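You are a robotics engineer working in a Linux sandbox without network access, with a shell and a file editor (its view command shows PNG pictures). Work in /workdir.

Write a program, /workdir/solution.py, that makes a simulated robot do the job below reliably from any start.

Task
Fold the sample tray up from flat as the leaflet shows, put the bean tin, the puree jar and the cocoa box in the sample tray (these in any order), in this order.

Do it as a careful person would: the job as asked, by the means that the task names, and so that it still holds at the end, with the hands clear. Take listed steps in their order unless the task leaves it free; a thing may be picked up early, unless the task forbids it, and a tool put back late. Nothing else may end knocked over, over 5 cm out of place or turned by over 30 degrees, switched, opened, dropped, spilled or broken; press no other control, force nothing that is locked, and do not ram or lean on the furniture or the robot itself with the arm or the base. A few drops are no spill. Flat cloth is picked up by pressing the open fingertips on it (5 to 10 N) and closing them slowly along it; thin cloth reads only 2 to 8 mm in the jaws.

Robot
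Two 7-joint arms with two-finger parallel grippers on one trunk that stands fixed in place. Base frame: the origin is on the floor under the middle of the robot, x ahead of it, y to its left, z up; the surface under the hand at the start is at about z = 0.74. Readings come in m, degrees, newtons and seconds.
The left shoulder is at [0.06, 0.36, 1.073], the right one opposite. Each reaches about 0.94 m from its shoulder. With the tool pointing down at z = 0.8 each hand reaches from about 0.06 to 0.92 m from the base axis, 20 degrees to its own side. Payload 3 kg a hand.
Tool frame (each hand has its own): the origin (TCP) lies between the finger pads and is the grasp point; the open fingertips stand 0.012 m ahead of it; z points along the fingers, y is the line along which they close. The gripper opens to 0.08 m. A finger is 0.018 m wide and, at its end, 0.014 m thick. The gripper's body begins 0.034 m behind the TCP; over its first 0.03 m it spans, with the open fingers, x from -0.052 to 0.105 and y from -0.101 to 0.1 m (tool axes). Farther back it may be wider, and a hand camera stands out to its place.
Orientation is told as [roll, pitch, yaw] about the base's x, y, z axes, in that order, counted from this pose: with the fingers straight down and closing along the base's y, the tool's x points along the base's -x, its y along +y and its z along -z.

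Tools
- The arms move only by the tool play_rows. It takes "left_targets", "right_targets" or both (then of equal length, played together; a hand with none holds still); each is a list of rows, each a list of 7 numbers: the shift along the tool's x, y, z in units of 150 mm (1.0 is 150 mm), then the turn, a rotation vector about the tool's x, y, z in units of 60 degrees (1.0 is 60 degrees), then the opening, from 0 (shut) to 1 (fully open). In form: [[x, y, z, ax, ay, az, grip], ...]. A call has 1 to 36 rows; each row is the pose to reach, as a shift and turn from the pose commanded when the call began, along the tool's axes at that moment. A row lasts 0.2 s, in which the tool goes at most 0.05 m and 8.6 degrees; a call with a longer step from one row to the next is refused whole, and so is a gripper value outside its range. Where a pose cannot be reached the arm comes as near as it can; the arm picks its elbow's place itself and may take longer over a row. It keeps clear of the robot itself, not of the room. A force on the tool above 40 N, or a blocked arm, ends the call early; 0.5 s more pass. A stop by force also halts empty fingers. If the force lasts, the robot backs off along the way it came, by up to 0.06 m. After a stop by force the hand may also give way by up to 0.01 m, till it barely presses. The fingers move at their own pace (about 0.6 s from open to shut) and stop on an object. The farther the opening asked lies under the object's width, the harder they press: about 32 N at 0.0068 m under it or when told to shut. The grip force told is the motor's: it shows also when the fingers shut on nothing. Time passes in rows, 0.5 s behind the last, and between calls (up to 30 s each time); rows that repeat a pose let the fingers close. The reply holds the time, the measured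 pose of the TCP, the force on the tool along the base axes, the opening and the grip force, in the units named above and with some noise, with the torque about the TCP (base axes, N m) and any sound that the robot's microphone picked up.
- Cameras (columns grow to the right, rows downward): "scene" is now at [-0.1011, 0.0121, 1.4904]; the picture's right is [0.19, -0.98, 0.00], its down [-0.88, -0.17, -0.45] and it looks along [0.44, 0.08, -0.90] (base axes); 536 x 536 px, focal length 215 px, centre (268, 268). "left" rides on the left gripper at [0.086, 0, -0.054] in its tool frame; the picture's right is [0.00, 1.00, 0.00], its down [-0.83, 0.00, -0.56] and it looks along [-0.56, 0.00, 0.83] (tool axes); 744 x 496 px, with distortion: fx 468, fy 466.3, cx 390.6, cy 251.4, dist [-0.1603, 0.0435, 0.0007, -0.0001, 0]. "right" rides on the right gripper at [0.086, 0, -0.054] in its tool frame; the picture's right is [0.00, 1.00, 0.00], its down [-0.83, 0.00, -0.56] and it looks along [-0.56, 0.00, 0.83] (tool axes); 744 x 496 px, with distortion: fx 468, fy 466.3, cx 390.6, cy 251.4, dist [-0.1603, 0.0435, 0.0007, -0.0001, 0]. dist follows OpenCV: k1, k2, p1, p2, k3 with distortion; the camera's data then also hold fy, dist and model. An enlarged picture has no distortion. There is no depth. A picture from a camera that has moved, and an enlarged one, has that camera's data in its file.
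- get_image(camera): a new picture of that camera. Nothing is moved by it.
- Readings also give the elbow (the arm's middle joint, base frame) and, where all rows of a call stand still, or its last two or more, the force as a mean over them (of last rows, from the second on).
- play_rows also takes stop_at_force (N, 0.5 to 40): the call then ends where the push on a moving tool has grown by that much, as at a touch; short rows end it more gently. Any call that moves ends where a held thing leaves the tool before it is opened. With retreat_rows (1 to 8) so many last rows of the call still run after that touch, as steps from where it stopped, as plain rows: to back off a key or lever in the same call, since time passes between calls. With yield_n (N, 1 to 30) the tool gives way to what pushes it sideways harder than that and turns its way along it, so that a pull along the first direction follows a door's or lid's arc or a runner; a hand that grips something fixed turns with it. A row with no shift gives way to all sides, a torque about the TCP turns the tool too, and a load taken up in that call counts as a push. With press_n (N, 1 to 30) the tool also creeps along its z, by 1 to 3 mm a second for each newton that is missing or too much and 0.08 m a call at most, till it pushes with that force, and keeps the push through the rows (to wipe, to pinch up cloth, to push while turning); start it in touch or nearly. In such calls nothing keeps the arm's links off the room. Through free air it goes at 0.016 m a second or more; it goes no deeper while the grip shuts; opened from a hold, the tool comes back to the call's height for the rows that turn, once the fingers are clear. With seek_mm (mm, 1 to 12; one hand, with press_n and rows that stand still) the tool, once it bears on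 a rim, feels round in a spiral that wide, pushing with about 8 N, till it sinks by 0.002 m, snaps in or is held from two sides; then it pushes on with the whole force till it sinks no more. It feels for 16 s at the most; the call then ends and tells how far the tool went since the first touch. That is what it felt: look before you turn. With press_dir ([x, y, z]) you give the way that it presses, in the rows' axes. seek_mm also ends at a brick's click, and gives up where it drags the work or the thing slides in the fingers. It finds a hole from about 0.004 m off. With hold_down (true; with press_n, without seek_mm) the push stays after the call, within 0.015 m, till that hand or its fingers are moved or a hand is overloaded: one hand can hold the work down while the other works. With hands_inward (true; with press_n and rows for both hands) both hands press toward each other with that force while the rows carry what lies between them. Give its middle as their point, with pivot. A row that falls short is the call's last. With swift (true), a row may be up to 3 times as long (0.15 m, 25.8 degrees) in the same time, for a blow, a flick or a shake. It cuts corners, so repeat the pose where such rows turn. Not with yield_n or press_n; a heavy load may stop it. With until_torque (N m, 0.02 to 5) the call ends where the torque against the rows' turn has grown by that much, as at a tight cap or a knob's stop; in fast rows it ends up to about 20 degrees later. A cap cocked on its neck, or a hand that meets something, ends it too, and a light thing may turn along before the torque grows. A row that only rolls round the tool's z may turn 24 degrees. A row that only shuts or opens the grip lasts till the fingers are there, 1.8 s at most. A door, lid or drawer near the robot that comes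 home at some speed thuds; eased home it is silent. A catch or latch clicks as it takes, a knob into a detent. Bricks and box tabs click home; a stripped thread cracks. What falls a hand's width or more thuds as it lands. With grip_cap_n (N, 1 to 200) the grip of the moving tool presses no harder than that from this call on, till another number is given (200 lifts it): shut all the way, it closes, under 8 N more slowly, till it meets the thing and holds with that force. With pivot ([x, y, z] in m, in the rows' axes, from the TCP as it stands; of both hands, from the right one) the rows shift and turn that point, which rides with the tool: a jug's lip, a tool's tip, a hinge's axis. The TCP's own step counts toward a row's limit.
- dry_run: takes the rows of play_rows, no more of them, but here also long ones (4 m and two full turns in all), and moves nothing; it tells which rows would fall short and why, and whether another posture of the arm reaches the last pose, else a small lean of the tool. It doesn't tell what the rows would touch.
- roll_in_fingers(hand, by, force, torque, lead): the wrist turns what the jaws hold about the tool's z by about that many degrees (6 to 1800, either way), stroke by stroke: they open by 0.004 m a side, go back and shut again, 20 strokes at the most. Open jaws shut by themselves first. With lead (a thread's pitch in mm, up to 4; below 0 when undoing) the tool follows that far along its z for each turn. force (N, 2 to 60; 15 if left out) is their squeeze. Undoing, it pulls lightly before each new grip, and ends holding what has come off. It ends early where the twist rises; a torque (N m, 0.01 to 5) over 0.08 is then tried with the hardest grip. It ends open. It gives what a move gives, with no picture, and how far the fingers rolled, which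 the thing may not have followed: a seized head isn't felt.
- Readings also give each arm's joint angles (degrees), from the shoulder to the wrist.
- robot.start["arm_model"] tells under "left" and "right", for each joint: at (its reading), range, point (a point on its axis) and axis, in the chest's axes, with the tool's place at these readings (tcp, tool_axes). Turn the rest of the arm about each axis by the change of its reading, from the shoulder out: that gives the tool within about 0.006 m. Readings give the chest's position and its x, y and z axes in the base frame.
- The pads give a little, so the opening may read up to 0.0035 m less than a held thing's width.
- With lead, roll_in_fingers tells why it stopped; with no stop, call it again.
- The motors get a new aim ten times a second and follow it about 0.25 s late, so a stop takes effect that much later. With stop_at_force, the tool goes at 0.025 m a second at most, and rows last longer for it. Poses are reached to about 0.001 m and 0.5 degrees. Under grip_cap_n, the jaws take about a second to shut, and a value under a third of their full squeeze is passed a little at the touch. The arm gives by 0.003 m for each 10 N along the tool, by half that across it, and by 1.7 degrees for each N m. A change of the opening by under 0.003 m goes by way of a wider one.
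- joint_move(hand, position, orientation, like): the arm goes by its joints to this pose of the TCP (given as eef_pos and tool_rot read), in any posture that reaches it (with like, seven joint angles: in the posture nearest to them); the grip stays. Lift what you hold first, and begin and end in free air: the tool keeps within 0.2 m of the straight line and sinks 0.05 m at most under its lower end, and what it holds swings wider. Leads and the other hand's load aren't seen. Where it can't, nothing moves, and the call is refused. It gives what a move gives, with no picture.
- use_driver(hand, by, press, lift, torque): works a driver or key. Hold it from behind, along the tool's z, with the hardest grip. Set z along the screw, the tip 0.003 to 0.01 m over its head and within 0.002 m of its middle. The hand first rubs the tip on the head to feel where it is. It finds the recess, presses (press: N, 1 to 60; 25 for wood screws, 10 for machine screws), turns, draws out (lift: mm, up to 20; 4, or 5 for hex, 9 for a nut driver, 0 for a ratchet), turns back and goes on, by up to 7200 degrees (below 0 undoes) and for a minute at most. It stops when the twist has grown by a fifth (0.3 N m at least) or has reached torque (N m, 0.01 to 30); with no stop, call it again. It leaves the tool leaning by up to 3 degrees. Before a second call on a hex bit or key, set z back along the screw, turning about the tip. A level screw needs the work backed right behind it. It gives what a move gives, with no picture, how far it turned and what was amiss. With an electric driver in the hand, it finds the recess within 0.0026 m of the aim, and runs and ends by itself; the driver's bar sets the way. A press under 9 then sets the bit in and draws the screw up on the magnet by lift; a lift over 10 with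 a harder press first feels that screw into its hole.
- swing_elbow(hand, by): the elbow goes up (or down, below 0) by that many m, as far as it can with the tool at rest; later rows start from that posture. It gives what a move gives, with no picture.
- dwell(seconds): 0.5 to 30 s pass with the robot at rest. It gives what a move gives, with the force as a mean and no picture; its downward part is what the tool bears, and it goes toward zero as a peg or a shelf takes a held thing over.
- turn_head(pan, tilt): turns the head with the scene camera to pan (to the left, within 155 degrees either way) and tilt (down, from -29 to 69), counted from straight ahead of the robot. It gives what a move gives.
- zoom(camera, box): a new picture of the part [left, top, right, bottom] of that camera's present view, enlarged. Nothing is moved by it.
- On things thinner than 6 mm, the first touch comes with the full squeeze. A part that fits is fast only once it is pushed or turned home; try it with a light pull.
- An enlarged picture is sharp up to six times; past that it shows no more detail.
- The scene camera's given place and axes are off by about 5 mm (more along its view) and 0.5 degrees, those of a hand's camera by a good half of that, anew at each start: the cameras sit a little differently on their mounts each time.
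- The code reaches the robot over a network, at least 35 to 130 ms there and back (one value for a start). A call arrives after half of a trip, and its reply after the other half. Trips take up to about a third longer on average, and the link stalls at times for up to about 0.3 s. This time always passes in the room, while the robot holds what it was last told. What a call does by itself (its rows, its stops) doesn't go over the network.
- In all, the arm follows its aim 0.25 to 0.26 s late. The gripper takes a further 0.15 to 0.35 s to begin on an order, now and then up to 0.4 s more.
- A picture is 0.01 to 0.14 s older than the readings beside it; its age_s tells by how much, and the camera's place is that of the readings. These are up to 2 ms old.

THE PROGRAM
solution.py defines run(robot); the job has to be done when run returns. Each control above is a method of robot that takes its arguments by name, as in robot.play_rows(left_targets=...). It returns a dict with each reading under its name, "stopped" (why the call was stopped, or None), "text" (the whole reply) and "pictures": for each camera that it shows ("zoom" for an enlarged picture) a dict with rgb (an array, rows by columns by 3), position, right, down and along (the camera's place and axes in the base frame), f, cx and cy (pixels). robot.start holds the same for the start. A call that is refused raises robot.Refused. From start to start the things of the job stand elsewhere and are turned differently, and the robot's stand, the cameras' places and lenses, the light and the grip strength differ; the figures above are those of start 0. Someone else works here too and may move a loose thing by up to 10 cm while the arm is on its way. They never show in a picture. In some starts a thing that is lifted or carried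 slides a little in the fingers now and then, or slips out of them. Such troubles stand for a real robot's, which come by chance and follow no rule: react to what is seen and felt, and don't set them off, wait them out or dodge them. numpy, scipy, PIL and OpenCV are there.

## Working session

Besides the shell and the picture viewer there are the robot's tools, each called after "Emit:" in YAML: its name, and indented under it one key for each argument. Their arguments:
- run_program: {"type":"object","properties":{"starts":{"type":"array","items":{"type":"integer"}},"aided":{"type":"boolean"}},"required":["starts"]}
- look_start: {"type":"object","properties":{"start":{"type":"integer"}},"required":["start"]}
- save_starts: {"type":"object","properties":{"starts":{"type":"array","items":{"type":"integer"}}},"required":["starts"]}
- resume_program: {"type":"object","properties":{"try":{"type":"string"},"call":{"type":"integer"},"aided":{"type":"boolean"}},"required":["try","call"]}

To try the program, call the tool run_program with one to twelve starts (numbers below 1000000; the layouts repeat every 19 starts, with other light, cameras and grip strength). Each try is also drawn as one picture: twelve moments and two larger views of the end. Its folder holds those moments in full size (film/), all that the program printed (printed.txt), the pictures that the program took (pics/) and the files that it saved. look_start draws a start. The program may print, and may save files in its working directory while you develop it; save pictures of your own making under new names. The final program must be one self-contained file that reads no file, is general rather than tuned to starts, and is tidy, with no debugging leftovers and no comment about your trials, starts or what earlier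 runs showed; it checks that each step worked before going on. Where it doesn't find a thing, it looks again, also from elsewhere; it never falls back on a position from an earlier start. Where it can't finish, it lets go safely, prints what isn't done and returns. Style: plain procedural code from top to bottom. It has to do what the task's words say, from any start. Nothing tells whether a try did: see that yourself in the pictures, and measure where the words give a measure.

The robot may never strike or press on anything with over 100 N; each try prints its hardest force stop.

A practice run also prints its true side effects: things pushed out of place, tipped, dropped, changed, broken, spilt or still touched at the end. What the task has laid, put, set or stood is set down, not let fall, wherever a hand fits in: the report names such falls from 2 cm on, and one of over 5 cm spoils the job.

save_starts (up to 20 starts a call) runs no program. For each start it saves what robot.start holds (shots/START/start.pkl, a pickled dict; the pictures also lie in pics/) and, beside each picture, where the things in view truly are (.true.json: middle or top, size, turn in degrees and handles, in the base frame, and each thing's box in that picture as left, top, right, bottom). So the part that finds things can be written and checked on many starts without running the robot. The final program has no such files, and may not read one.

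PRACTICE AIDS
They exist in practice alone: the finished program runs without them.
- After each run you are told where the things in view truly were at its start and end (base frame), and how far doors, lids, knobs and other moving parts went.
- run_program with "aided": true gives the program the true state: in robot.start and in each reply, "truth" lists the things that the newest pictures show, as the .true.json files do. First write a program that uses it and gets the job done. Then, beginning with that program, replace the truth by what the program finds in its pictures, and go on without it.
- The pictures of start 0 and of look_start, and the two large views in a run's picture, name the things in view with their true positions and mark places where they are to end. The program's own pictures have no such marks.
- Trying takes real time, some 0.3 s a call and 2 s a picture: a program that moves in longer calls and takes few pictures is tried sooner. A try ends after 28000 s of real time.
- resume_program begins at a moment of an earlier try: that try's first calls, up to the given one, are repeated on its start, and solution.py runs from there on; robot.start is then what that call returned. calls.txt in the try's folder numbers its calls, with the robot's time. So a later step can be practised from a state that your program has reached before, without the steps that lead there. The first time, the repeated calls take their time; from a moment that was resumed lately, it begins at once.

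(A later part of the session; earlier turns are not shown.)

```bash
cd /workdir; cat src/d_job.py
```

```text
# ---------------------------------------------------------------- looking over the table

def survey(bot):
    """Find the tray, the table and the things with the head camera, from other angles if need be."""
    park(bot)
    for pan, tilt in ((0, 50), (15, 58), (-15, 58)):
        if (pan, tilt) != bot.head:
            note(bot, bot.robot.turn_head(pan=pan, tilt=tilt))
            bot.head = (pan, tilt)
        wide = look(bot, "scene")
        tray = find_tray(wide, bot.folds)
        if tray is None:
            continue
        bot.tray = tray
        bot.table = bot.table or find_table(wide, tray)
        views = []
        for y in (400, 0, -400):
            middle = project(wide, to_world(bot.table.edge, (230, y, 0)))
            box = np.clip([*(middle - 85), *(middle + 85)], 0, min(wide.teal.shape) - 1).astype(int)
            views.append(prepare(bot.robot.zoom(camera="scene", box=box.tolist())["pictures"]["zoom"]))
        bot.things = {name: find_thing(name, views, bot.table.top) for name in THINGS if name not in bot.packed}
        if all(frame is not None for frame in bot.things.values()):
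            return
    if tray is None:
        raise Trouble("the tray is not found")
    bot.things = {name: frame for name, frame in bot.things.items() if frame is not None}


def inspect(bot):
    """Measure the tray's place and its long walls' angles from above, with the left hand's camera."""
    for _ in range(3):
        pose = pose_in(bot.tray, -50, 15, 310, 0, 1, tilt=25)
        pose[:3] -= orientation(pose[3], pose[4]) @ TIPS_TO_CAMERA
        travel(bot, {"left": pose, "right": PARKED["right"]})
        view = look(bot, "left")
        loose = (NEAR, FAR) if bot.folds["ends"] == 0 else ()
        tray, folds, match = fit_tray(view, bot.tray, bot.folds, (16, 8, 4, 2, 1, 0.5), loose)
        if match < 0.8:
            survey(bot)
            continue
        moved = np.linalg.norm(tray[:2] - bot.tray[:2])
        bot.tray, bot.folds = tray, folds
        if moved < 40:
            return view
    raise Trouble("the tray is not recognised from above")


# ---------------------------------------------------------------- moving the things

GRASP_HEIGHT = 20


def hand_for(frame):
    return "left" if frame[1] > 0 else "right"


def lean_for(frame):
    """How far a hand has to lean, back or forward, to reach a place."""
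    distance = np.linalg.norm(frame[:2] - SHOULDERS[hand_for(frame)])
    return 20 if distance < NEAREST else -15 if distance > FARTHEST else 0


def grasp_yaw(bot, name):
    """The hand's yaw that leaves the fingers and the palm the most room."""
    frame, thing = bot.things[name], THINGS[name]
    yaws = np.arange(-90, 91, 15) if thing.length == thing.width else wrap(frame[2] + np.array([0, 90]), 180)
    if lean_for(frame):
        outward = frame[:2] - SHOULDERS[hand_for(frame)]
        yaws = yaws[abs(yaws - np.degrees(np.arctan2(outward[1], outward[0]))) <= 45]

    def room(yaw):
        hand = (frame[0], frame[1], yaw)
        body = to_world(hand, [(24, 100), (24, -100), (-24, 100), (-24, -100), (65, 0), (-105, 30), (-105, -30)])
        gaps = [35, distance_to_area(body, bot.table.edge, bot.table.depth + 15, 2000, *bot.table.leaflet).min()]
        gaps += [distance_to_area(other[:2], hand, -9, 9, -54, 54) - 30
                 for other_name, other in bot.things.items() if other_name != name]
        if bot.folds[NEAR] > 20:
            fingers = to_world(hand, [(0, 47), (0, -47)])
            gaps.append(abs(distance_to_area(fingers, bot.tray, -68, 68, -105, 105)).min() - 12)
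        return min(gaps) - 0.02 * abs(yaw)

    return max(yaws, key=room)


def grasp(bot, name, hand):
    """Close a hand on a thing, after a last look at it from just above."""
    for _ in range(3):
        frame, yaw = bot.things[name], grasp_yaw(bot, name)
        travel(bot, {hand: np.array([frame[0], frame[1], 160, yaw, lean_for(frame), 1])})
        near = np.linalg.norm(grid(PLAN_XS, PLAN_YS, 0)[..., :2] - frame[:2], axis=2) < 160
        seen = find_thing(name, [look(bot, hand)], near & (bot.table.top > 0))
        if seen is None:
            raise Trouble(f"the {name} is not below the hand")
        bot.things[name] = seen
        if np.linalg.norm(seen[:2] - frame[:2]) < 25:
            break
    thing = THINGS[name]
    if thing.length != thing.width:
        yaw += wrap(seen[2] - yaw, 90)
    lean = bot.aim[hand][4]
    play(bot, {hand: [pose_in((seen[0], seen[1], yaw), -12 * sin(lean), 0, 75, 0, 1, lean)]})
    if play(bot, {hand: [shifted(bot, hand, dz=GRASP_HEIGHT - 75)]}, 5, stop_at_force=6):
        raise Trouble(f"the fingers met something beside the {name}")
    play(bot, {hand: [shifted(bot, hand, grip=0)]}, rest=7, grip_cap_n=25)
    if not thing.width - 8 < finger_gap(bot, hand) < thing.length + 4:
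        play(bot, {hand: [shifted(bot, hand, grip=1)]}, rest=4)
        raise Trouble(f"the {name} is not in the fingers")


def set_down(bot, hand):
    """Lower what a hand holds until it stands, and open the fingers a little."""
    touched = False
    if bot.aim[hand][2] > GRASP_HEIGHT + 16:
        touched = play(bot, {hand: [shifted(bot, hand, dz=GRASP_HEIGHT + 15 - bot.aim[hand][2])]}, 4, 0, stop_at_force=5)
    if not touched:
        play(bot, {hand: [shifted(bot, hand, dz=GRASP_HEIGHT - 3 - bot.aim[hand][2])]}, 1.2, stop_at_force=3.5)
    if bot.aim[hand][2] > GRASP_HEIGHT + 28:
        raise Trouble("something is in the way below the hand")
    play(bot, {hand: [shifted(bot, hand, grip=min((finger_gap(bot, hand) + 18) / 80, 1))]}, rest=5)
    play(bot, {hand: [shifted(bot, hand, dz=45)]}, 15, 0)


def carry(bot, hand, goal, lift):
    """Carry what a hand holds to a frame and set it down; if that fails, take it back."""
    start, width = bot.aim[hand].copy(), finger_gap(bot, hand)

    def bring(x, y, yaw):
        up = shifted(bot, hand, dz=GRASP_HEIGHT + lift - bot.aim[hand][2])
        over = np.array([x, y, up[2], yaw, up[4], 0])
        play(bot, {hand: [up, detour(hand, up, over), over] if lift > 50 else [up, over]}, 22, 2)
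        if finger_gap(bot, hand) < width - 10:
            raise Trouble("the thing has slipped from the fingers")
        set_down(bot, hand)

    try:
        bring(*goal)
    except Trouble:
        if bot.aim[hand][5] == 0 and finger_gap(bot, hand) > width - 10:
            bring(start[0], start[1], start[3])
        raise


def work_room(points, frames):
    """How far points are from where the blank and the hands will be, as the blank passes through frames."""
    gaps = []
    for a, b in zip(frames, frames[1:]):
        gaps += [distance_to_area(points, a + (b - a) * t, -123, 123, -225, 225) for t in np.linspace(0, 1, 9)]
        gaps.append(distance_to_area(points, b, -250, 250, -89, -41))
    gaps.append(distance_to_area(points, frames[-1], -24, 24, -385, 385))
    return np.min(gaps, axis=0)


def put_aside(bot, name, frames):
    """Stand a thing on the nearest bare spot that the folding leaves alone."""
    hand = hand_for(bot.things[name])
    others = [frame[:2] for other, frame in bot.things.items() if other != name]
    spots = grid(PLAN_XS, PLAN_YS, 0)[::5, ::5, :2]
    free = cv2.distanceTransform(bot.table.bare.astype(np.uint8), cv2.DIST_L2, 3)[::5, ::5] * PLAN_STEP > 40
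    free &= (work_room(spots, frames) > 68) & (to_frame(bot.table.edge, spots)[..., 0] < bot.table.depth - 70)
    free &= (to_frame(bot.table.edge, spots)[..., 0] > 60) & (spots[..., 1] * SIDES[hand] > 100)
    reach = np.linalg.norm(spots - SHOULDERS[hand], axis=2)
    free &= (reach > NEAREST + 35) & (reach < FARTHEST - 50)
    for other in others:
        free &= np.linalg.norm(spots - other, axis=2) > 100
    if not free.any():
        raise Trouble(f"there is no room to stand the {name} aside")
    spot = min(spots[free], key=lambda point: np.linalg.norm(point - bot.things[name][:2]))
    grasp(bot, name, hand)
    way = np.linspace(bot.aim[hand][:2], spot, 30)
    clear = all(np.linalg.norm(way - other, axis=1).min() > 75 for other in others)
    clear &= bot.folds[NEAR] < 20 or distance_to_area(way, bot.tray, -90, 90, -165, 165).min() > 45
    carry(bot, hand, (*spot, bot.aim[hand][3]), 10 if clear else 80)


def make_room(bot, spots=()):
    """Look over the table and stand aside whatever the blank or the hands would run into."""
    for _ in range(8):
        survey(bot)
        frames = [bot.tray, *(spots or [bot.tray])]
        room = {name: work_room(frame[:2], frames) for name, frame in bot.things.items()}
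        name = min(room, key=room.get, default=None)
        if name is None or room[name] > 45:
            return
        try:
            put_aside(bot, name, frames)
        except Trouble as trouble:
            print(f"Standing the {name} aside: {trouble}.")
    raise Trouble("the things could not be cleared from the work area")


# ---------------------------------------------------------------- folding

def folding_spots(table):
    """Where the blank should lie for the near wall, for the far wall, and for the ears and ends.

    The finger needs table under it at the near wall, and the palm room before the leaflet at the
    far one; at the ends the hands must not come too close to their shoulders.
    """
    near = np.clip(table.depth - 290, 165, 200)
    far = np.clip(table.depth - 265, 95, near)
    ends = max(far, 352 - table.edge[0])
    return [np.array([*to_world(table.edge, (depth, 0)), table.edge[2]]) for depth in (near, far, ends)]


def slide(bot, goal):
    """Slide the blank over the table under the fingertips of both hands."""
    start = bot.tray
    travel(bot, {hand: pose_in(start, 0, side * 112, 7, 0, 1) for hand, side in SIDES.items()})
    for hand in SIDES:
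        touch_down(bot, hand, 1.0)
    play(bot, {hand: [shifted(bot, hand, dz=-5.5)] for hand in SIDES}, 0.6, 2)
    frames = [start + (goal - start) * t for t in np.linspace(0, 1.05, 12)[1:]]
    play(bot, {hand: [pose_in(frame, *to_frame(start, bot.aim[hand][:3]), 0, 1) for frame in frames]
               for hand in SIDES}, 1.3)
    play(bot, {hand: [shifted(bot, hand, dz=30)] for hand in SIDES}, 10, 0)


def bring_blank(bot, spots):
    """Bring the blank to the first of the spots, with the way to all of them cleared."""
    for _ in range(6):
        make_room(bot, spots)
        dx, dy, turn = abs(bot.tray - spots[0])
        if dx < 12 and dy < 30 and turn < 4:
            return
        try:
            slide(bot, spots[0])
        except Trouble as trouble:
            print(f"Sliding the blank: {trouble}.")
    raise Trouble("the blank could not be slid to a free spot")


def finger_back(bot, hand, inward, reach):
    """In the tray's frame, the lower edge of the finger's back that lies `reach` from the middle, inward."""
    tips, axes = measured(bot, hand)
    lead = np.sign(axes[:, 1] @ to_world((0, 0, bot.tray[2]), inward))
    return to_frame(bot.tray, tips + lead * reach * axes[:, 1])


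def meet_edge(bot, inwards, reach, ground, step, push):
    """Creep along the table until the fingers' backs bear on the card's edge. True if they do."""
    for _ in range(36):
        moves = {}
        for hand, inward in inwards.items():
            height = finger_back(bot, hand, inward, reach)[2] - ground[hand]
            dx, dy, _ = np.array(inward) * step * (height < 1)
            moves[hand] = [shifted(bot, hand, dx, dy, 0.3 * (force(bot, hand)[2] > 1.5) - 0.4 * (height > 0.6))]
        play(bot, moves, rest=2)
        low = all(finger_back(bot, hand, inward, reach)[2] < ground[hand] + 0.8 for hand, inward in inwards.items())
        felt = np.mean([-force(bot, hand) @ inward - 0.8 * max(force(bot, hand)[2], 0)
                        for hand, inward in inwards.items()])
        if low and felt > push:
            return True
    return False


def lifting_path(bot, hand, inward, radii, angles):
    """From a panel's edge up round its crease, on a shrinking radius that takes the finger under the panel."""
    path = []
    for angle in angles:
        radius = np.interp(angle, [0, 15, 45, 60, 75, 90], radii)
        dx, dy, _ = np.array(inward) * (radii[0] - radius * cos(angle))
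        path.append(shifted(bot, hand, dx, dy, radius * sin(angle)))
    return path


def crease_long_wall(bot, side, peak):
    """While the left hand pins the base, the right lifts a long wall and bends it well past upright."""
    inward, edge = (-side, 0, 0), WALL_CREASE + WALL_HEIGHT

    def finger(x, z):
        return pose_in(bot.tray, side * (x + 14), -65, z, 90, 0)

    def arc(start, stop):
        return [finger(67 + 45 * cos(angle), 1 + 45 * sin(angle)) for angle in np.linspace(start, stop, 12)]

    holder = pose_in(bot.tray, 0, 100, 7, 0, 1)
    if bot.folds[side] < 30:
        travel(bot, {"left": holder, "right": finger(edge + 11, 6)})
        touch_down(bot, "right")
        ground = finger_back(bot, "right", inward, 14)[2]
        play(bot, {"right": [shifted(bot, "right", dz=1.5)]}, rest=3)
        hold_down(bot, "left", 22)
        spare = abs(finger_back(bot, "right", inward, 14)[0]) - edge - 4
        play(bot, {"right": [shifted(bot, "right", dx=-side * spare)]}, 2, 0)
        if not meet_edge(bot, {"right": inward}, 14, {"right": ground}, 0.6, 3):
            raise Trouble("the finger did not meet the wall's edge")
        error = finger_back(bot, "right", inward, 14)[0] - side * (WALL_CREASE + WALL_HEIGHT * cos(bot.folds[side]))
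        bot.tray = np.array([*to_world(bot.tray, (np.clip(error, -5, 5), 0)), bot.tray[2]])
        angles = [*np.arange(1, 10, 1.5), *np.arange(11, 84, 3)]
        play(bot, {"right": lifting_path(bot, "right", inward, [57, 55, 53.5, 51, 47, 45], angles)}, rest=2)
    else:
        travel(bot, {"left": holder, "right": finger(edge + 11, 15)})
        hold_down(bot, "left", 22)
        play(bot, {"right": arc(20, 85)}, 6, 0)
    play(bot, {"right": arc(90, peak)}, rest=0)
    note(bot, bot.robot.dwell(seconds=12))
    play(bot, {"right": arc(peak, 65)}, rest=0)


def raise_long_wall(bot, side, spots):
    peak = 148
    for attempt in range(7):
        if bot.folds[side] < 76:
            bring_blank(bot, spots)
        inspect(bot)
        if bot.folds[side] > 76:
            return
        if attempt and bot.folds[side] > 55:
            peak = min(peak + 85 - bot.folds[side], 160)
        try:
            crease_long_wall(bot, side, peak)
        except Trouble as trouble:
            print(f"Raising a long wall: {trouble}.")
        inspect(bot)
        if bot.folds[side] > 76:
            return
    raise Trouble("a long wall does not stay up")


def crease_ear(bot, hand, side, end, peak):
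    """Push an ear round its crease with the shut fingers, well past square."""
    def finger(angle, z=36):
        x = WALL_CREASE + 0.5 - 40 * sin(angle) + cos(angle) + 14 * np.clip(5 * cos(angle), -1, 1)
        y = EAR_CREASE + 40 * cos(angle) + sin(angle) + 9 * np.clip(5 * sin(angle), -1, 1)
        return pose_in(bot.tray, side * x, end * y, z, -90 * end, 0)

    travel(bot, {hand: finger(-28)})
    play(bot, {hand: [finger(angle) for angle in np.linspace(-20, peak, 34)]}, 8, 0)
    note(bot, bot.robot.dwell(seconds=12))
    play(bot, {hand: [finger(angle) for angle in np.linspace(peak, 70, 10)] + [finger(70, 85)]}, rest=0)


def fold_ears(bot):
    """One hand pins the flap at its end while the other folds the two ears at its own."""
    for worker, holder in (("right", "left"), ("left", "right")):
        end = SIDES[worker]
        inspect(bot)
        travel(bot, {holder: pose_in(bot.tray, 0, -end * 187, 7, 90 * end, 1),
                     worker: pose_in(bot.tray, 0, end * 150, TRAVEL_HEIGHT, -90 * end, 0)})
        hold_down(bot, holder, 15)
        for side in (FAR, NEAR):
            crease_ear(bot, worker, side, end, 149)
            bot.folds[side, end] = 87


def both_ends(bot, path, reach=0):
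    """Mirrored paths of (y, z, grip) for both hands; y is that of a point `reach` inward of the middle."""
    return {hand: [pose_in(bot.tray, 0, end * (y + reach), z, 0, grip) for y, z, grip in path]
            for hand, end in SIDES.items()}


def lift_flaps(bot):
    """Lift both end flaps by their edges at once, so that the two pushes cancel."""
    inwards = {hand: (0, -end, 0) for hand, end in SIDES.items()}
    travel(bot, {hand: path[0] for hand, path in both_ends(bot, [(FLAP_EDGE + 9, 6, 1)], 54).items()})
    ground = {}
    for hand, inward in inwards.items():
        touch_down(bot, hand)
        ground[hand] = finger_back(bot, hand, inward, 54)[2]
        play(bot, {hand: [shifted(bot, hand, dz=0.4)]}, rest=0)
    spare = {hand: abs(finger_back(bot, hand, inward, 54)[1]) - FLAP_EDGE - 1.5 for hand, inward in inwards.items()}
    play(bot, {hand: [shifted(bot, hand, dy=-end * spare[hand])] for hand, end in SIDES.items()}, 0.6, 0)
    if not meet_edge(bot, inwards, 54, ground, 0.3, 2):
        raise Trouble("the fingers did not meet the flaps' edges")
    middle = np.mean([finger_back(bot, hand, inward, 54)[1] for hand, inward in inwards.items()])
    bot.tray = np.array([*to_world(bot.tray, (0, middle)), bot.tray[2]])
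    angles = [*np.arange(1, 10, 1.5), *np.arange(12, 76, 3)]
    play(bot, {hand: lifting_path(bot, hand, inward, [60, 58.3, 56, 54, 50, 48], angles)
               for hand, inward in inwards.items()}, rest=2)
    for hand, end in SIDES.items():
        view = look(bot, hand)
        below = to_world(bot.tray, grid(np.arange(-40, 41, 5), end * np.arange(185, 210, 3), 1.5))
        if sample(view, view.teal, below).mean() > 0.4:
            raise Trouble("a flap has slipped off the finger")


def roll_flaps(bot):
    """Raise the outer walls, and roll the inner walls over the ears and down between the fingers."""
    play(bot, both_ends(bot, [(161, 62, 1), (140, 76, 1), (110, 80, 1), (85, 78, 1)], 54), 5, 0)
    play(bot, both_ends(bot, [(65, 72, 1), (52, 63, 1), (50, 35, 1)], 54), 4, 0)
    closing = zip((30, 26, 23, 20, 19, 18, 18, 18), (0.9, 0.8, 0.68, 0.55, 0.42, 0.3, 0.22, 0.15))
    play(bot, both_ends(bot, [(104, z, grip) for z, grip in closing]), rest=3)


def press_tabs(bot):
    """Pinch the end walls lightly and press their tops down with the palms until all four tabs click."""
    bot.clicks = 0
    for inset in (0.0, 0.8, -0.5):
        play(bot, both_ends(bot, [(103.7, 17, 0.15)]), rest=3)
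        play(bot, both_ends(bot, [(103.7, 16, 0)]), rest=8, grip_cap_n=5)
        depth = {hand: 13.0 for hand in SIDES}
        for count in range(14):
            y = max(103.5 - 0.25 * count, 103) - inset
            play(bot, {hand: [pose_in(bot.tray, 0, end * y, depth[hand], 0, 0)] for hand, end in SIDES.items()}, 0.5, 2)
            if bot.clicks >= 4:
                return True
            for hand in SIDES:
                depth[hand] -= np.clip((26 - force(bot, hand)[2]) / 8, -1, 1.6)
    return False


def close_ends(bot):
    for _ in range(6):
        make_room(bot)
        inspect(bot)
        try:
            lift_flaps(bot)
        except Trouble as trouble:
            print(f"Lifting the end flaps: {trouble}.")
            continue
        roll_flaps(bot)
        locked = press_tabs(bot)
        play(bot, {hand: [shifted(bot, hand, grip=0.5 if locked else 1)] for hand in SIDES}, rest=4)
        play(bot, {hand: [shifted(bot, hand, dz=75)] for hand in SIDES}, 10, 0)
        if not locked:
            raise Trouble("the tabs did not click")
        bot.folds["ends"] = 90
        return
    raise Trouble("the end flaps could not be lifted")


# ---------------------------------------------------------------- packing

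def pack(bot, name):
    """Stand a thing at its place in the tray and see that it is there."""
    thing = THINGS[name]
    for _ in range(5):
        survey(bot)
        inspect(bot)
        park(bot)
        if name not in bot.things:
            raise Trouble(f"the {name} is not found")
        hand = hand_for(bot.things[name])
        try:
            if lean_for(bot.things[name]):
                put_aside(bot, name, [bot.tray, bot.tray])
                continue
            grasp(bot, name, hand)
            yaw = -90 * SIDES[hand] if finger_gap(bot, hand) > 40 or thing.length == thing.width else 0
            carry(bot, hand, (*to_world(bot.tray, (0, thing.place)), bot.tray[2] + yaw), 80)
        except Trouble as trouble:
            print(f"Packing the {name}: {trouble}.")
        view = inspect(bot)
        inside = distance_to_area(grid(PLAN_XS, PLAN_YS, 0), bot.tray, -60, 60, -100, 100) < 0
        if find_thing(name, [view], inside) is not None:
            bot.packed.append(name)
            return
    raise Trouble(f"the {name} could not be put in the tray")


def run(robot):
    bot = SimpleNamespace(robot=robot, reading=robot.start, aim={}, origin={}, clicks=0, head=None,
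                          table=None, tray=np.zeros(3), things={}, packed=[],
                          folds={NEAR: 0, FAR: 0, "ends": 0, **{ear: 0 for ear in EARS}})
    for hand in SIDES:
        bot.aim[hand] = np.array([0, 0, 0, 0, 0, 1.0])
        take_measured_pose(bot, hand)
    try:
        survey(bot)
        spots = folding_spots(bot.table)
        raise_long_wall(bot, NEAR, spots)
        raise_long_wall(bot, FAR, spots[1:])
        bring_blank(bot, spots[2:])
        fold_ears(bot)
        close_ends(bot)
        for name in THINGS:
            pack(bot, name)
    except (Trouble, robot.Refused) as trouble:
        print(f"Stopped: {trouble}.")
    park(bot)
```

```bash
cd /workdir; cat src/b_vision.py
```

```text
# ---------------------------------------------------------------- pictures

def project(view, points):
    ray = (points - view.position) @ view.axes.T
    return view.centre + view.f * ray[..., :2] / np.maximum(ray[..., 2:], 1.0)


def unproject(view, pixel, z):
    ray = np.append((pixel - view.centre) / view.f, 1) @ view.axes
    return view.position + ray * (z - view.position[2]) / min(ray[2], -1e-3)


def in_picture(view, points):
    pixels = project(view, points)
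    return bool((pixels > 0).all() and (pixels < view.bright.shape[::-1]).all())


def sample(view, image, points):
    """An image's values where a grid of points shows in it; zero outside the picture."""
    pixels = project(view, points).astype(np.float32)
    return cv2.remap(image.astype(np.float32), pixels[..., 0], pixels[..., 1], cv2.INTER_LINEAR)


def prepare(picture):
    """A picture free of distortion, with colours relative to the table's, and its camera."""
    rgb, f = np.ascontiguousarray(picture["rgb"]), picture["f"]
    centre = np.array([picture["cx"], picture["cy"]]) - 0.5
    if picture.get("dist") is not None:
        lens = np.array([[f, 0, centre[0]], [0, picture["fy"], centre[1]], [0, 0, 1]])
        f = 0.92 * f
        ideal = np.array([[f, 0, centre[0]], [0, f, centre[1]], [0, 0, 1]])
        rgb = cv2.undistort(rgb, lens, np.array(picture["dist"], float), None, ideal)
    view = SimpleNamespace(position=np.array(picture["position"]) * 1000 - TABLE_TOP, f=f, centre=centre,
                           axes=np.array([picture[name] for name in ("right", "down", "along")]))
    rgb = cv2.GaussianBlur(rgb.astype(np.float32), (0, 0), 0.7)
    seen = sample(view, rgb, grid(np.arange(300, 800, 5), np.arange(-600, 600, 5), 0)).reshape(-1, 3)
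    pale = seen[(seen[:, 0] > 0.85 * seen[:, 1]) & (seen[:, 0] < 1.3 * seen[:, 1]) & (seen[:, 1] > 30)]
    if len(pale) < 20:
        raise Trouble("the table is not in the picture")
    view.colour = rgb / np.median(pale[pale[:, 1] >= np.median(pale[:, 1])], axis=0)
    view.bright = view.colour.mean(axis=2)
    red = (view.colour[..., 0] + 0.02) / (view.colour[..., 1] + 0.02)
    blue = (view.colour[..., 2] + 0.02) / (view.colour[..., 1] + 0.02)
    view.teal = (red < 0.68) & (blue > 0.9) & (blue < 1.5)
    view.orange = (red > 1.2) & (red - 1 > 0.7 * (1 - blue)) & (blue < 1.15)
    view.purple = (red > 1.22) & (blue > 1.3)
    view.cream = (abs(red - 1) < 0.09) & (abs(blue - 1) < 0.09) & (view.bright > 0.45)
    return view


def covered(view, evidence, panels):
    """The sum of the evidence within the outline that convex panels have in a picture."""
    canvas = np.zeros(evidence.shape, np.uint8)
    for panel in panels:
        corners = np.round(np.clip(project(view, panel), -4000, 4000) * 16).astype(np.int32)
        cv2.fillConvexPoly(canvas, cv2.convexHull(corners), 1, shift=4)
    return cv2.mean(evidence, canvas)[0] * cv2.countNonZero(canvas)


def climb(score, start, steps):
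    """The values that score best, by a pattern search with shrinking steps."""
    values = np.array(start, float)
    best = score(values)
    for step in steps:
        for _ in range(12):
            before = best
            for change in np.vstack([np.eye(len(values)), -np.eye(len(values))]) * step:
                trial = score(values + change)
                if trial > best:
                    values, best = values + change, trial
            if best == before:
                break
    return values


def blobs(mask, least):
    """The outlines of a mask's connected parts, largest first."""
    outlines = cv2.findContours(mask.astype(np.uint8), cv2.RETR_EXTERNAL, cv2.CHAIN_APPROX_NONE)[0]
    return sorted((o for o in outlines if cv2.contourArea(o) >= least), key=cv2.contourArea, reverse=True)


def filled(shape, outline):
    return cv2.fillPoly(np.zeros(shape, np.uint8), [outline], 1)


# ---------------------------------------------------------------- finding the tray, the table and the things

PLAN_STEP = 2
PLAN_XS, PLAN_YS = np.arange(150, 1100, PLAN_STEP), np.arange(-800, 800, PLAN_STEP)


def plan_point(column, row):
    return np.stack([PLAN_XS[0] + PLAN_STEP * row, PLAN_YS[0] + PLAN_STEP * column], -1)


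def within(region, point):
    row, column = np.round((point[:2] - plan_point(0, 0)) / PLAN_STEP).astype(int)
    return 0 <= row < region.shape[0] and 0 <= column < region.shape[1] and bool(region[row, column])


def fit_tray(view, guess, folds, steps, loose=()):
    """The tray's frame that explains a picture best, with the angles of its loose walls, and how well."""
    teal = view.teal.astype(np.float32)
    evidence = teal - (~view.teal & (view.bright > 0.3) & (view.colour[..., 2] < 1.15 * view.colour[..., 0]))

    def state(values):
        return values[:3] * (1, 1, 0.5), {**folds, **dict(zip(loose, np.clip(values[3:], 0, 100)))}

    def total(image, values):
        frame, angles = state(values)
        return covered(view, image, [to_world(frame, panel) for panel in tray_panels(angles)])

    values = np.array([guess[0], guess[1], 2 * guess[2]] + [folds[side] for side in loose], float)
    for _ in range(2 if loose else 1):
        for index in range(3, len(values)):
            values = max((np.where(np.arange(len(values)) == index, angle, values) for angle in range(0, 91, 10)),
                         key=lambda trial: total(evidence, trial))
        values = climb(lambda trial: total(evidence, trial), values, steps)
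    return (*state(values), total(teal, values) / max(total(np.ones_like(teal), values), 1))


def find_tray(view, folds):
    """The tray's frame from a wide picture, or None."""
    teal = sample(view, view.teal, grid(PLAN_XS, PLAN_YS, 0)) > 0.5
    teal[:, abs(PLAN_YS) > 560] = False
    fits = []
    for outline in blobs(cv2.morphologyEx(teal.astype(np.uint8), cv2.MORPH_CLOSE, np.ones((3, 3))), 4000)[:3]:
        rows, columns = np.nonzero(filled(teal.shape, outline))
        points = plan_point(columns, rows)
        along = np.linalg.eigh(np.cov(points.T))[1][:, 1]
        guess = (*points.mean(axis=0), wrap(np.degrees(np.arctan2(along[1], along[0])) - 90, 180))
        frame, _, match = fit_tray(view, guess, folds, (16, 8, 4, 2, 1))
        if match > 0.7:
            fits.append((np.hypot(frame[0], frame[1]), frame))
    return min(fits, key=lambda fit: fit[0])[1] if fits else None


def find_table(view, tray):
    """The table's outline and bare parts, a frame on its near edge, and the depth up to the leaflet."""
    plan = grid(PLAN_XS, PLAN_YS, 0)
    cream = (sample(view, view.cream, plan) > 0.5).astype(np.uint8)
    blank = np.minimum(distance_to_area(plan, tray, -123, 123, -165, 165),
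                       distance_to_area(plan, tray, -66, 66, -225, 225))
    solid = cv2.morphologyEx(cream, cv2.MORPH_OPEN, np.ones((9, 9)))
    parts = [o for o in blobs(solid, 1500) if blank[filled(cream.shape, o) > 0].min() < 40]
    if not parts:
        raise Trouble("the table is not found")
    top = filled(cream.shape, cv2.convexHull(np.vstack(parts)))
    middle = (abs(PLAN_YS) < 300) & top.any(axis=0)
    slope, offset = np.polyfit(PLAN_YS[middle], PLAN_XS[top.argmax(axis=0)][middle], 1)
    edge = np.array([offset, 0, -np.degrees(np.arctan(slope))])
    drawings = (sample(view, view.teal, plan) > 0.5) & (blank > 15) & (cv2.erode(top, np.ones((15, 15))) > 0)
    drawings = to_frame(edge, plan[cv2.morphologyEx(drawings.astype(np.uint8), cv2.MORPH_OPEN, np.ones((7, 7))) > 0])
    drawings = drawings[drawings[:, 0] > 250]
    if len(drawings) < 200:
        raise Trouble("the leaflet is not found")
    lowest = drawings[drawings[:, 0] < drawings[:, 0].min() + 130]
    return SimpleNamespace(top=top, edge=edge, bare=top & (cream | (blank < 15)), depth=drawings[:, 0].min() - 58,
                           leaflet=(lowest[:, 1].min() - 25, lowest[:, 1].max() + 25))


def find_tin(view, region):
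    """The tin shows a dark disc in a bright ring."""
    image = sample(view, view.colour[..., 2], grid(PLAN_XS, PLAN_YS, THINGS["bean tin"].height))
    x, y = np.meshgrid(*[np.arange(-14, 15) * PLAN_STEP] * 2)
    radius, sector = np.hypot(x, y), np.round(np.arctan2(y, x) * 4 / np.pi) % 8

    def mean(part):
        return cv2.filter2D(image, -1, (part / part.sum()).astype(np.float32))

    score = np.min([mean((abs(radius - 22.5) < 2) & (sector == k)) - mean((abs(radius - 15.5) < 2) & (sector == k))
                    for k in range(8)], axis=0) * region * (mean(radius < 17) < 0.8)
    row, column = np.unravel_index(cv2.GaussianBlur(score, (0, 0), 0.8).argmax(), score.shape)
    return np.array([*plan_point(column, row), 0.0]), score[row, column] / 0.3


def find_jar(view, region):
    """The jar shows its purple lid."""
    purple = sample(view, view.purple, grid(PLAN_XS, PLAN_YS, THINGS["puree jar"].height - 6)) * region > 0.5
    for outline in blobs(purple, 100)[:1]:
        hull = cv2.moments(cv2.convexHull(outline))
        share = hull["m00"] * PLAN_STEP ** 2 / 1900
        return np.array([*plan_point(hull["m10"] / hull["m00"], hull["m01"] / hull["m00"]), 0.0]), min(share, 1 / share)
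    return None, 0.0


def find_box(view, region):
    """The box is orange but for its lettering and a label low on its side; its length is its frame's y."""
    box = THINGS["cocoa box"]
    top, foot = (rectangle(-box.width / 2, box.width / 2, -box.length / 2, box.length / 2, z) for z in (box.height, 0))
    found = (None, 0.0)
    for outline in blobs(cv2.morphologyEx(view.orange.astype(np.uint8), cv2.MORPH_OPEN, np.ones((5, 5))), 150):
        hull = filled(view.orange.shape, cv2.convexHull(outline)).astype(np.float32)
        middle = unproject(view, outline[:, 0].mean(axis=0), 0.7 * box.height)
        area = hull.sum() * (np.linalg.norm(middle - view.position) / view.f) ** 2
        if not (within(region, middle) and 1000 < area < 8000):
            continue
        ones, inside, missing = np.ones_like(hull), 1.2 * hull - 0.2, 1 - hull

        def score(frame):
            return (covered(view, inside, [to_world(frame, np.vstack([top, foot]))])
                    - covered(view, missing, [to_world(frame, top)]))

        frame = max((climb(score, (*middle[:2], yaw), (8, 4, 2, 1, 0.5)) for yaw in (-60, 0, 60)), key=score)
        lid, body = [to_world(frame, top)], [to_world(frame, np.vstack([top, foot]))]
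        match = min(covered(view, hull, lid) / max(covered(view, ones, lid), 1), covered(view, hull, body) / hull.sum())
        if in_picture(view, body[0]) and match ** 2 > found[1]:
            found = (frame, match ** 2)
    return found


def find_thing(name, views, region):
    """A thing's frame from the picture that shows it best, or None."""
    finder = {"bean tin": find_tin, "puree jar": find_jar, "cocoa box": find_box}[name]
    frame, match = max((finder(view, region) for view in views), key=lambda found: found[1])
    return frame if match > 0.55 else None
```

```bash
cd /workdir; ls runs/041_start19 runs/041_start19/pics | head -100; sed -n '150,240p' runs/041_start19/log.txt | cut -c1-220
```

```text
runs/041_start19:
calls.txt
film
film.png
log.txt
pics
printed.txt
solution.py
state109.pkl
state116.pkl
state141.pkl
state148.pkl
state162.pkl
state195.pkl
state68.pkl
state82.pkl
state89.pkl

runs/041_start19/pics:
000_left.json
000_left.png
000_right.json
000_right.png
000_scene.json
000_scene.png
003_scene.json
003_scene.png
004_zoom.json
004_zoom.png
005_zoom.json
005_zoom.png
006_zoom.json
006_zoom.png
007_scene.json
007_scene.png
008_zoom.json
008_zoom.png
009_zoom.json
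009_zoom.png
010_zoom.json
010_zoom.png
012_right.json
012_right.png
025_scene.json
025_scene.png
026_zoom.json
026_zoom.png
027_zoom.json
027_zoom.png
028_zoom.json
028_zoom.png
030_left.json
030_left.png
042_scene.json
042_scene.png
043_zoom.json
043_zoom.png
044_zoom.json
044_zoom.png
045_zoom.json
045_zoom.png
047_right.json
047_right.png
060_scene.json
060_scene.png
061_zoom.json
061_zoom.png
062_zoom.json
062_zoom.png
063_zoom.json
063_zoom.png
079_scene.json
079_scene.png
080_zoom.json
080_zoom.png
081_zoom.json
081_zoom.png
082_zoom.json
082_zoom.png
084_left.json
084_left.png
102_left.json
102_left.png
104_scene.json
104_scene.png
105_zoom.json
105_zoom.png
106_zoom.json
106_zoom.png
107_zoom.json
107_zoom.png
109_left.json
109_left.png
133_left.json
133_left.png
136_scene.json
136_scene.png
137_zoom.json
137_zoom.png
138_zoom.json
#128 meet_edge<crease_long_wall r [139.2 -64.5 0.9] F [-0.5 -0.5 0.3] g0.0 t248
#129 meet_edge<crease_long_wall r [139.2 -64.5 0.9] F [0.7 -0.6 0.0] g0.0 t249
#130 meet_edge<crease_long_wall r [137.4 -64.7 0.5] F [-0.8 -1.0 -0.8] g0.0 t250
#131 meet_edge<crease_long_wall r [136.9 -64.8 0.9] F [1.3 -0.4 -0.1] g0.0 t252
#132 meet_edge<crease_long_wall r [136.9 -64.8 0.9] F [0.1 0.0 -0.5] g0.0 t253
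#133 meet_edge<crease_long_wall r [136.6 -64.9 1.4] F [2.6 0.3 -0.2] g0.0 t254
#134 meet_edge<crease_long_wall r [136.5 -64.9 1.1] F [3.7 0.7 -0.6] g0.0 t255
#135 crease_long_wall<raise_long_wall r [84.5 -64.3 46.1] F [2.7 0.3 2.2] g0.0 t262
#136 crease_long_wall<raise_long_wall r [43.9 -64.2 27.6] F [3.5 -1.1 4.9] g0.0 t266
#137 crease_long_wall<raise_long_wall l [0.1 99.6 2.0] F [-4.1 3.6 22.0] g79.9 r [43.5 -64.4 26.6] F [1.9 -0.3 3.9] g0.0 t278
#138 crease_long_wall<raise_long_wall r [99.7 -64.5 42.2] F [-0.5 -0.7 0.3] g0.0 t281
DONE crease_long_wall 138 None
#139 travel<inspect l [0.7 14.6 205.0] F [-0.6 0.4 0.5] g80.0 r [-63.5 -478.5 320.1] F [-0.3 0.7 0.9] g79.4 t286
#140 travel<inspect l [-0.6 15.6 213.3] F [-0.6 -0.5 -0.5] g80.0 t287
#141 inspect<raise_long_wall get_image left
INSPECT 141 [427.0 -1.4 -0.6] [88 90 0 0 0 0 0] TRUE [424 -2 -1.0] bw=86 fw=86
#142 travel<park l [-73.1 480.8 319.2] F [-0.3 -0.6 0.0] g80.0 t292
#143 survey<make_room get_image scene
#144 survey<make_room zoom scene
#145 survey<make_room zoom scene
#146 survey<make_room zoom scene
SURVEY 146 [420.7 0.2 -0.3] box [501 -336 16] e-5,5,1 tin [474 442 0] e-2,2 jar [591 -347 0] e-4,3 edge [246.6 0.0 -0.2] 429.7
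#147 travel<inspect l [-0.0 15.2 214.1] F [0.0 -0.4 -0.5] g80.0 r [-58.3 -479.5 320.2] F [0.7 0.9 0.1] g79.4 t298
#148 inspect<fold_ears get_image left
INSPECT 148 [423.7 -1.3 -0.8] [100 86 0 0 0 0 0] TRUE [424 -2 -1.0] bw=86 fw=86
#149 travel<fold_ears l [0.8 185.7 7.0] F [1.1 0.3 0.1] g80.0 r [-0.0 -149.3 119.5] F [0.1 0.4 0.7] g0.0 t304
#150 touch_down<hold_down l [-0.0 186.0 2.6] F [-0.5 -0.5 -0.1] g80.0 stopped in row 7 (left hand): F changed by as much as was asked; the commanded pose now lies on the row's line as far along as the tool got t306
#151 hold_down<fold_ears l [0.3 186.1 2.2] F [-0.6 0.4 12.8] g79.4 t308
#152 travel<crease_ear r [99.5 -128.8 36.1] F [-0.1 -0.0 0.3] g0.0 t311
#153 crease_ear<fold_ears r [30.4 -78.0 35.9] F [-0.3 -0.6 0.7] g0.0 t318
#154 crease_ear<fold_ears l [0.4 186.1 2.2] F [-1.2 1.2 15.9] g79.6 r [31.4 -78.2 36.1] F [0.7 0.2 0.5] g0.0 t331
#155 crease_ear<fold_ears r [42.5 -126.6 84.4] F [0.5 0.7 0.5] g0.0 t334
#156 travel<crease_ear r [-100.7 -128.3 35.5] F [-0.3 0.4 0.2] g0.0 t337
#157 crease_ear<fold_ears r [-31.1 -77.5 35.9] F [0.2 -0.4 0.2] g0.0 t344
#158 crease_ear<fold_ears l [1.3 187.4 2.2] F [1.5 4.2 15.8] g79.9 r [-31.0 -77.6 35.9] F [0.6 0.3 0.4] g0.0 t357
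#159 crease_ear<fold_ears r [-43.3 -125.8 85.2] F [-0.6 -0.5 0.4] g0.0 t360
#160 travel<inspect l [-0.1 14.6 207.2] F [-0.2 0.1 -0.9] g80.0 r [-58.3 -478.4 319.4] F [0.2 0.7 0.6] g79.8 t366
#161 travel<inspect l [-0.4 14.9 214.3] F [0.7 -0.5 0.3] g80.0 t367
#162 inspect<fold_ears get_image left
INSPECT 162 [428.2 4.7 2.4] [89 75 0 87 87 0 0] TRUE [435 6 3.0] bw=76 fw=82 lbe=94 lfe=86
#163 travel<fold_ears l [-0.1 150.3 120.7] F [0.1 -0.0 1.2] g0.0 r [-0.8 -186.1 5.4] F [0.6 -0.4 0.9] g79.8 t374
#164 touch_down<hold_down r [-0.3 -186.3 2.4] F [0.1 -0.4 0.0] g79.8 stopped in row 6 (right hand): F changed by as much as was asked; the commanded pose now lies on the row's line as far along as the tool got t376
#165 hold_down<fold_ears r [-0.3 -186.2 2.0] F [-2.8 -2.0 16.4] g79.8 t378
#166 travel<crease_ear l [100.6 129.6 37.8] F [0.7 -0.0 0.0] g0.0 t381
#167 crease_ear<fold_ears l [31.2 78.9 36.6] F [-0.6 1.6 0.7] g0.0 t388
#168 crease_ear<fold_ears l [31.2 78.9 36.7] F [0.2 0.2 0.0] g0.0 r [0.0 -186.0 2.0] F [-2.4 -2.3 14.5] g79.8 t401
#169 crease_ear<fold_ears l [42.8 128.1 86.0] F [0.3 -0.4 -0.5] g0.0 t404
#170 travel<crease_ear l [-100.3 130.0 36.4] F [-0.3 -0.5 0.4] g0.0 t406
#171 crease_ear<fold_ears l [-30.8 79.0 36.3] F [0.3 0.2 1.3] g0.0 t414
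#172 crease_ear<fold_ears l [-30.7 79.0 36.4] F [0.6 -0.2 0.4] g0.0 r [1.4 -186.5 2.0] F [1.1 -3.9 13.2] g79.8 t426
#173 crease_ear<fold_ears l [-43.0 128.0 86.5] F [-0.5 1.0 -0.9] g0.0 t429
#174 travel<park l [-49.5 477.6 320.9] F [-0.1 0.3 -0.5] g79.7 r [-88.8 -481.7 314.0] F [0.3 -0.3 0.3] g79.8 t434
#175 travel<park r [-88.3 -481.8 319.8] F [0.5 0.3 -0.1] g79.8 t436
#176 survey<make_room get_image scene
#177 survey<make_room zoom scene
#178 survey<make_room zoom scene
#179 survey<make_room zoom scene
SURVEY 179 [439.0 6.9 1.3] box [501 -336 16] e-5,5,1 tin [474 442 0] e-2,2 jar [591 -347 0] e-4,3 edge [246.6 0.0 -0.2] 429.7
#180 travel<grasp r [54.7 -343.6 160.7] F [-0.2 1.0 0.8] g79.8 t440
#181 grasp<put_aside get_image right
#182 grasp<put_aside r [61.9 -348.4 75.1] F [0.1 0.1 0.3] g79.8 t442
#183 grasp<put_aside r [62.0 -348.2 20.2] F [-0.1 -0.6 0.2] g79.8 t445
#184 grasp<put_aside r [62.0 -348.3 20.2] F [0.4 0.1 -0.7] g51.1 t448
GRASP 184 box [509 -340 16] e3,1,0 right yaw 15.5 gap 51.1
#185 bring<carry r [70.9 -437.5 30.9] F [-0.3 -0.1 -0.1] g51.1 t450
#186 set_down<bring r [71.0 -438.3 20.3] F [0.3 0.1 -0.4] g51.1 stopped in row 10 (right hand): F changed by as much as was asked; the commanded pose now lies on the row's line as far along as the tool got t452
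#187 set_down<bring r [71.0 -438.3 20.3] F [0.5 -0.2 -0.2] g68.9 t454
#188 set_down<bring r [70.4 -438.3 65.4] F [0.8 -0.4 -0.1] g68.9 t456
DONE carry 188 None
#189 travel<park r [-90.0 -485.4 321.0] F [0.7 1.0 -0.8] g79.9 t459
#190 survey<make_room get_image scene
#191 survey<make_room zoom scene
#192 survey<make_room zoom scene
#193 survey<make_room zoom scene
SURVEY 193 [438.1 6.1 0.8] box [511 -425 16] e-6,5,1 tin [474 442 0] e-2,2 jar [591 -347 0] e-4,3 edge [246.6 0.0 -0.2] 429.7
#194 travel<inspect l [0.0 15.3 213.6] F [0.1 -1.2 0.3] g79.7 r [-84.4 -485.2 321.0] F [-0.6 -0.4 0.2] g79.9 t465
#195 inspect<close_ends get_image left
INSPECT 195 [444.1 4.1 0.8] [82 86 0 87 87 87 87] TRUE [441 4 1.0] bw=78 fw=83 lbe=94 lfe=86 rbe=96 rfe=83
#196 travel<lift_flaps l [-2.9 286.6 7.0] F [-0.7 0.7 -0.3] g79.7 r [-1.4 -285.6 6.5] F [-0.6 -0.8 0.4] g79.9 t470
#197 travel<lift_flaps l [-0.1 285.2 5.8] F [0.7 -0.1 0.5] g79.7 t471
#198 touch_down<lift_flaps l [1.2 285.7 0.5] F [0.2 0.3 1.4] g79.7 stopped in row 13 (left hand): F changed by as much as was asked; the commanded pose now lies on the row's line as far along as the tool got t474
#199 lift_flaps<close_ends l [1.3 285.7 0.5] F [0.4 0.2 0.5] g79.7 t474
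#200 touch_down<lift_flaps r [-0.9 -285.7 0.3] F [-0.4 -0.4 0.8] g79.9 stopped in row 15 (right hand): F changed by as much as was asked; the commanded pose now lies on the row's line as far along as the tool got t478
#201 lift_flaps<close_ends r [-0.9 -285.7 0.3] F [-0.2 0.4 0.0] g79.9 t479
#202 lift_flaps<close_ends l [1.3 278.9 0.7] F [0.2 0.5 0.5] g79.7 r [-1.8 -278.4 0.6] F [-0.6 0.1 -0.2] g79.9 t482
#203 meet_edge<lift_flaps l [1.3 277.8 0.9] F [0.6 -0.0 -1.3] g79.7 r [-1.7 -278.5 0.7] F [-0.0 -0.1 -0.2] g79.9 t483
#204 meet_edge<lift_flaps l [1.3 277.8 0.9] F [1.1 0.5 -0.6] g79.7 r [-1.3 -277.6 0.4] F [-0.6 0.2 0.1] g79.9 t485
#205 meet_edge<lift_flaps l [1.3 277.8 0.9] F [-0.7 0.2 -0.7] g79.7 r [-1.3 -277.6 0.5] F [0.2 0.3 0.1] g79.9 t486
#206 meet_edge<lift_flaps l [1.4 277.5 0.9] F [-0.4 2.1 -0.2] g79.7 r [-1.4 -276.9 0.5] F [0.4 -0.5 1.2] g79.7 t487
#207 meet_edge<lift_flaps l [1.4 277.0 0.8] F [0.3 2.3 0.7] g79.2 r [-1.4 -277.1 0.5] F [0.8 -3.1 0.3] g79.4 t488
#208 lift_flaps<close_ends l [1.2 229.9 49.0] F [0.5 1.0 0.6] g79.6 r [-0.9 -230.4 49.5] F [-0.0 -1.1 1.2] g79.8 t495
```

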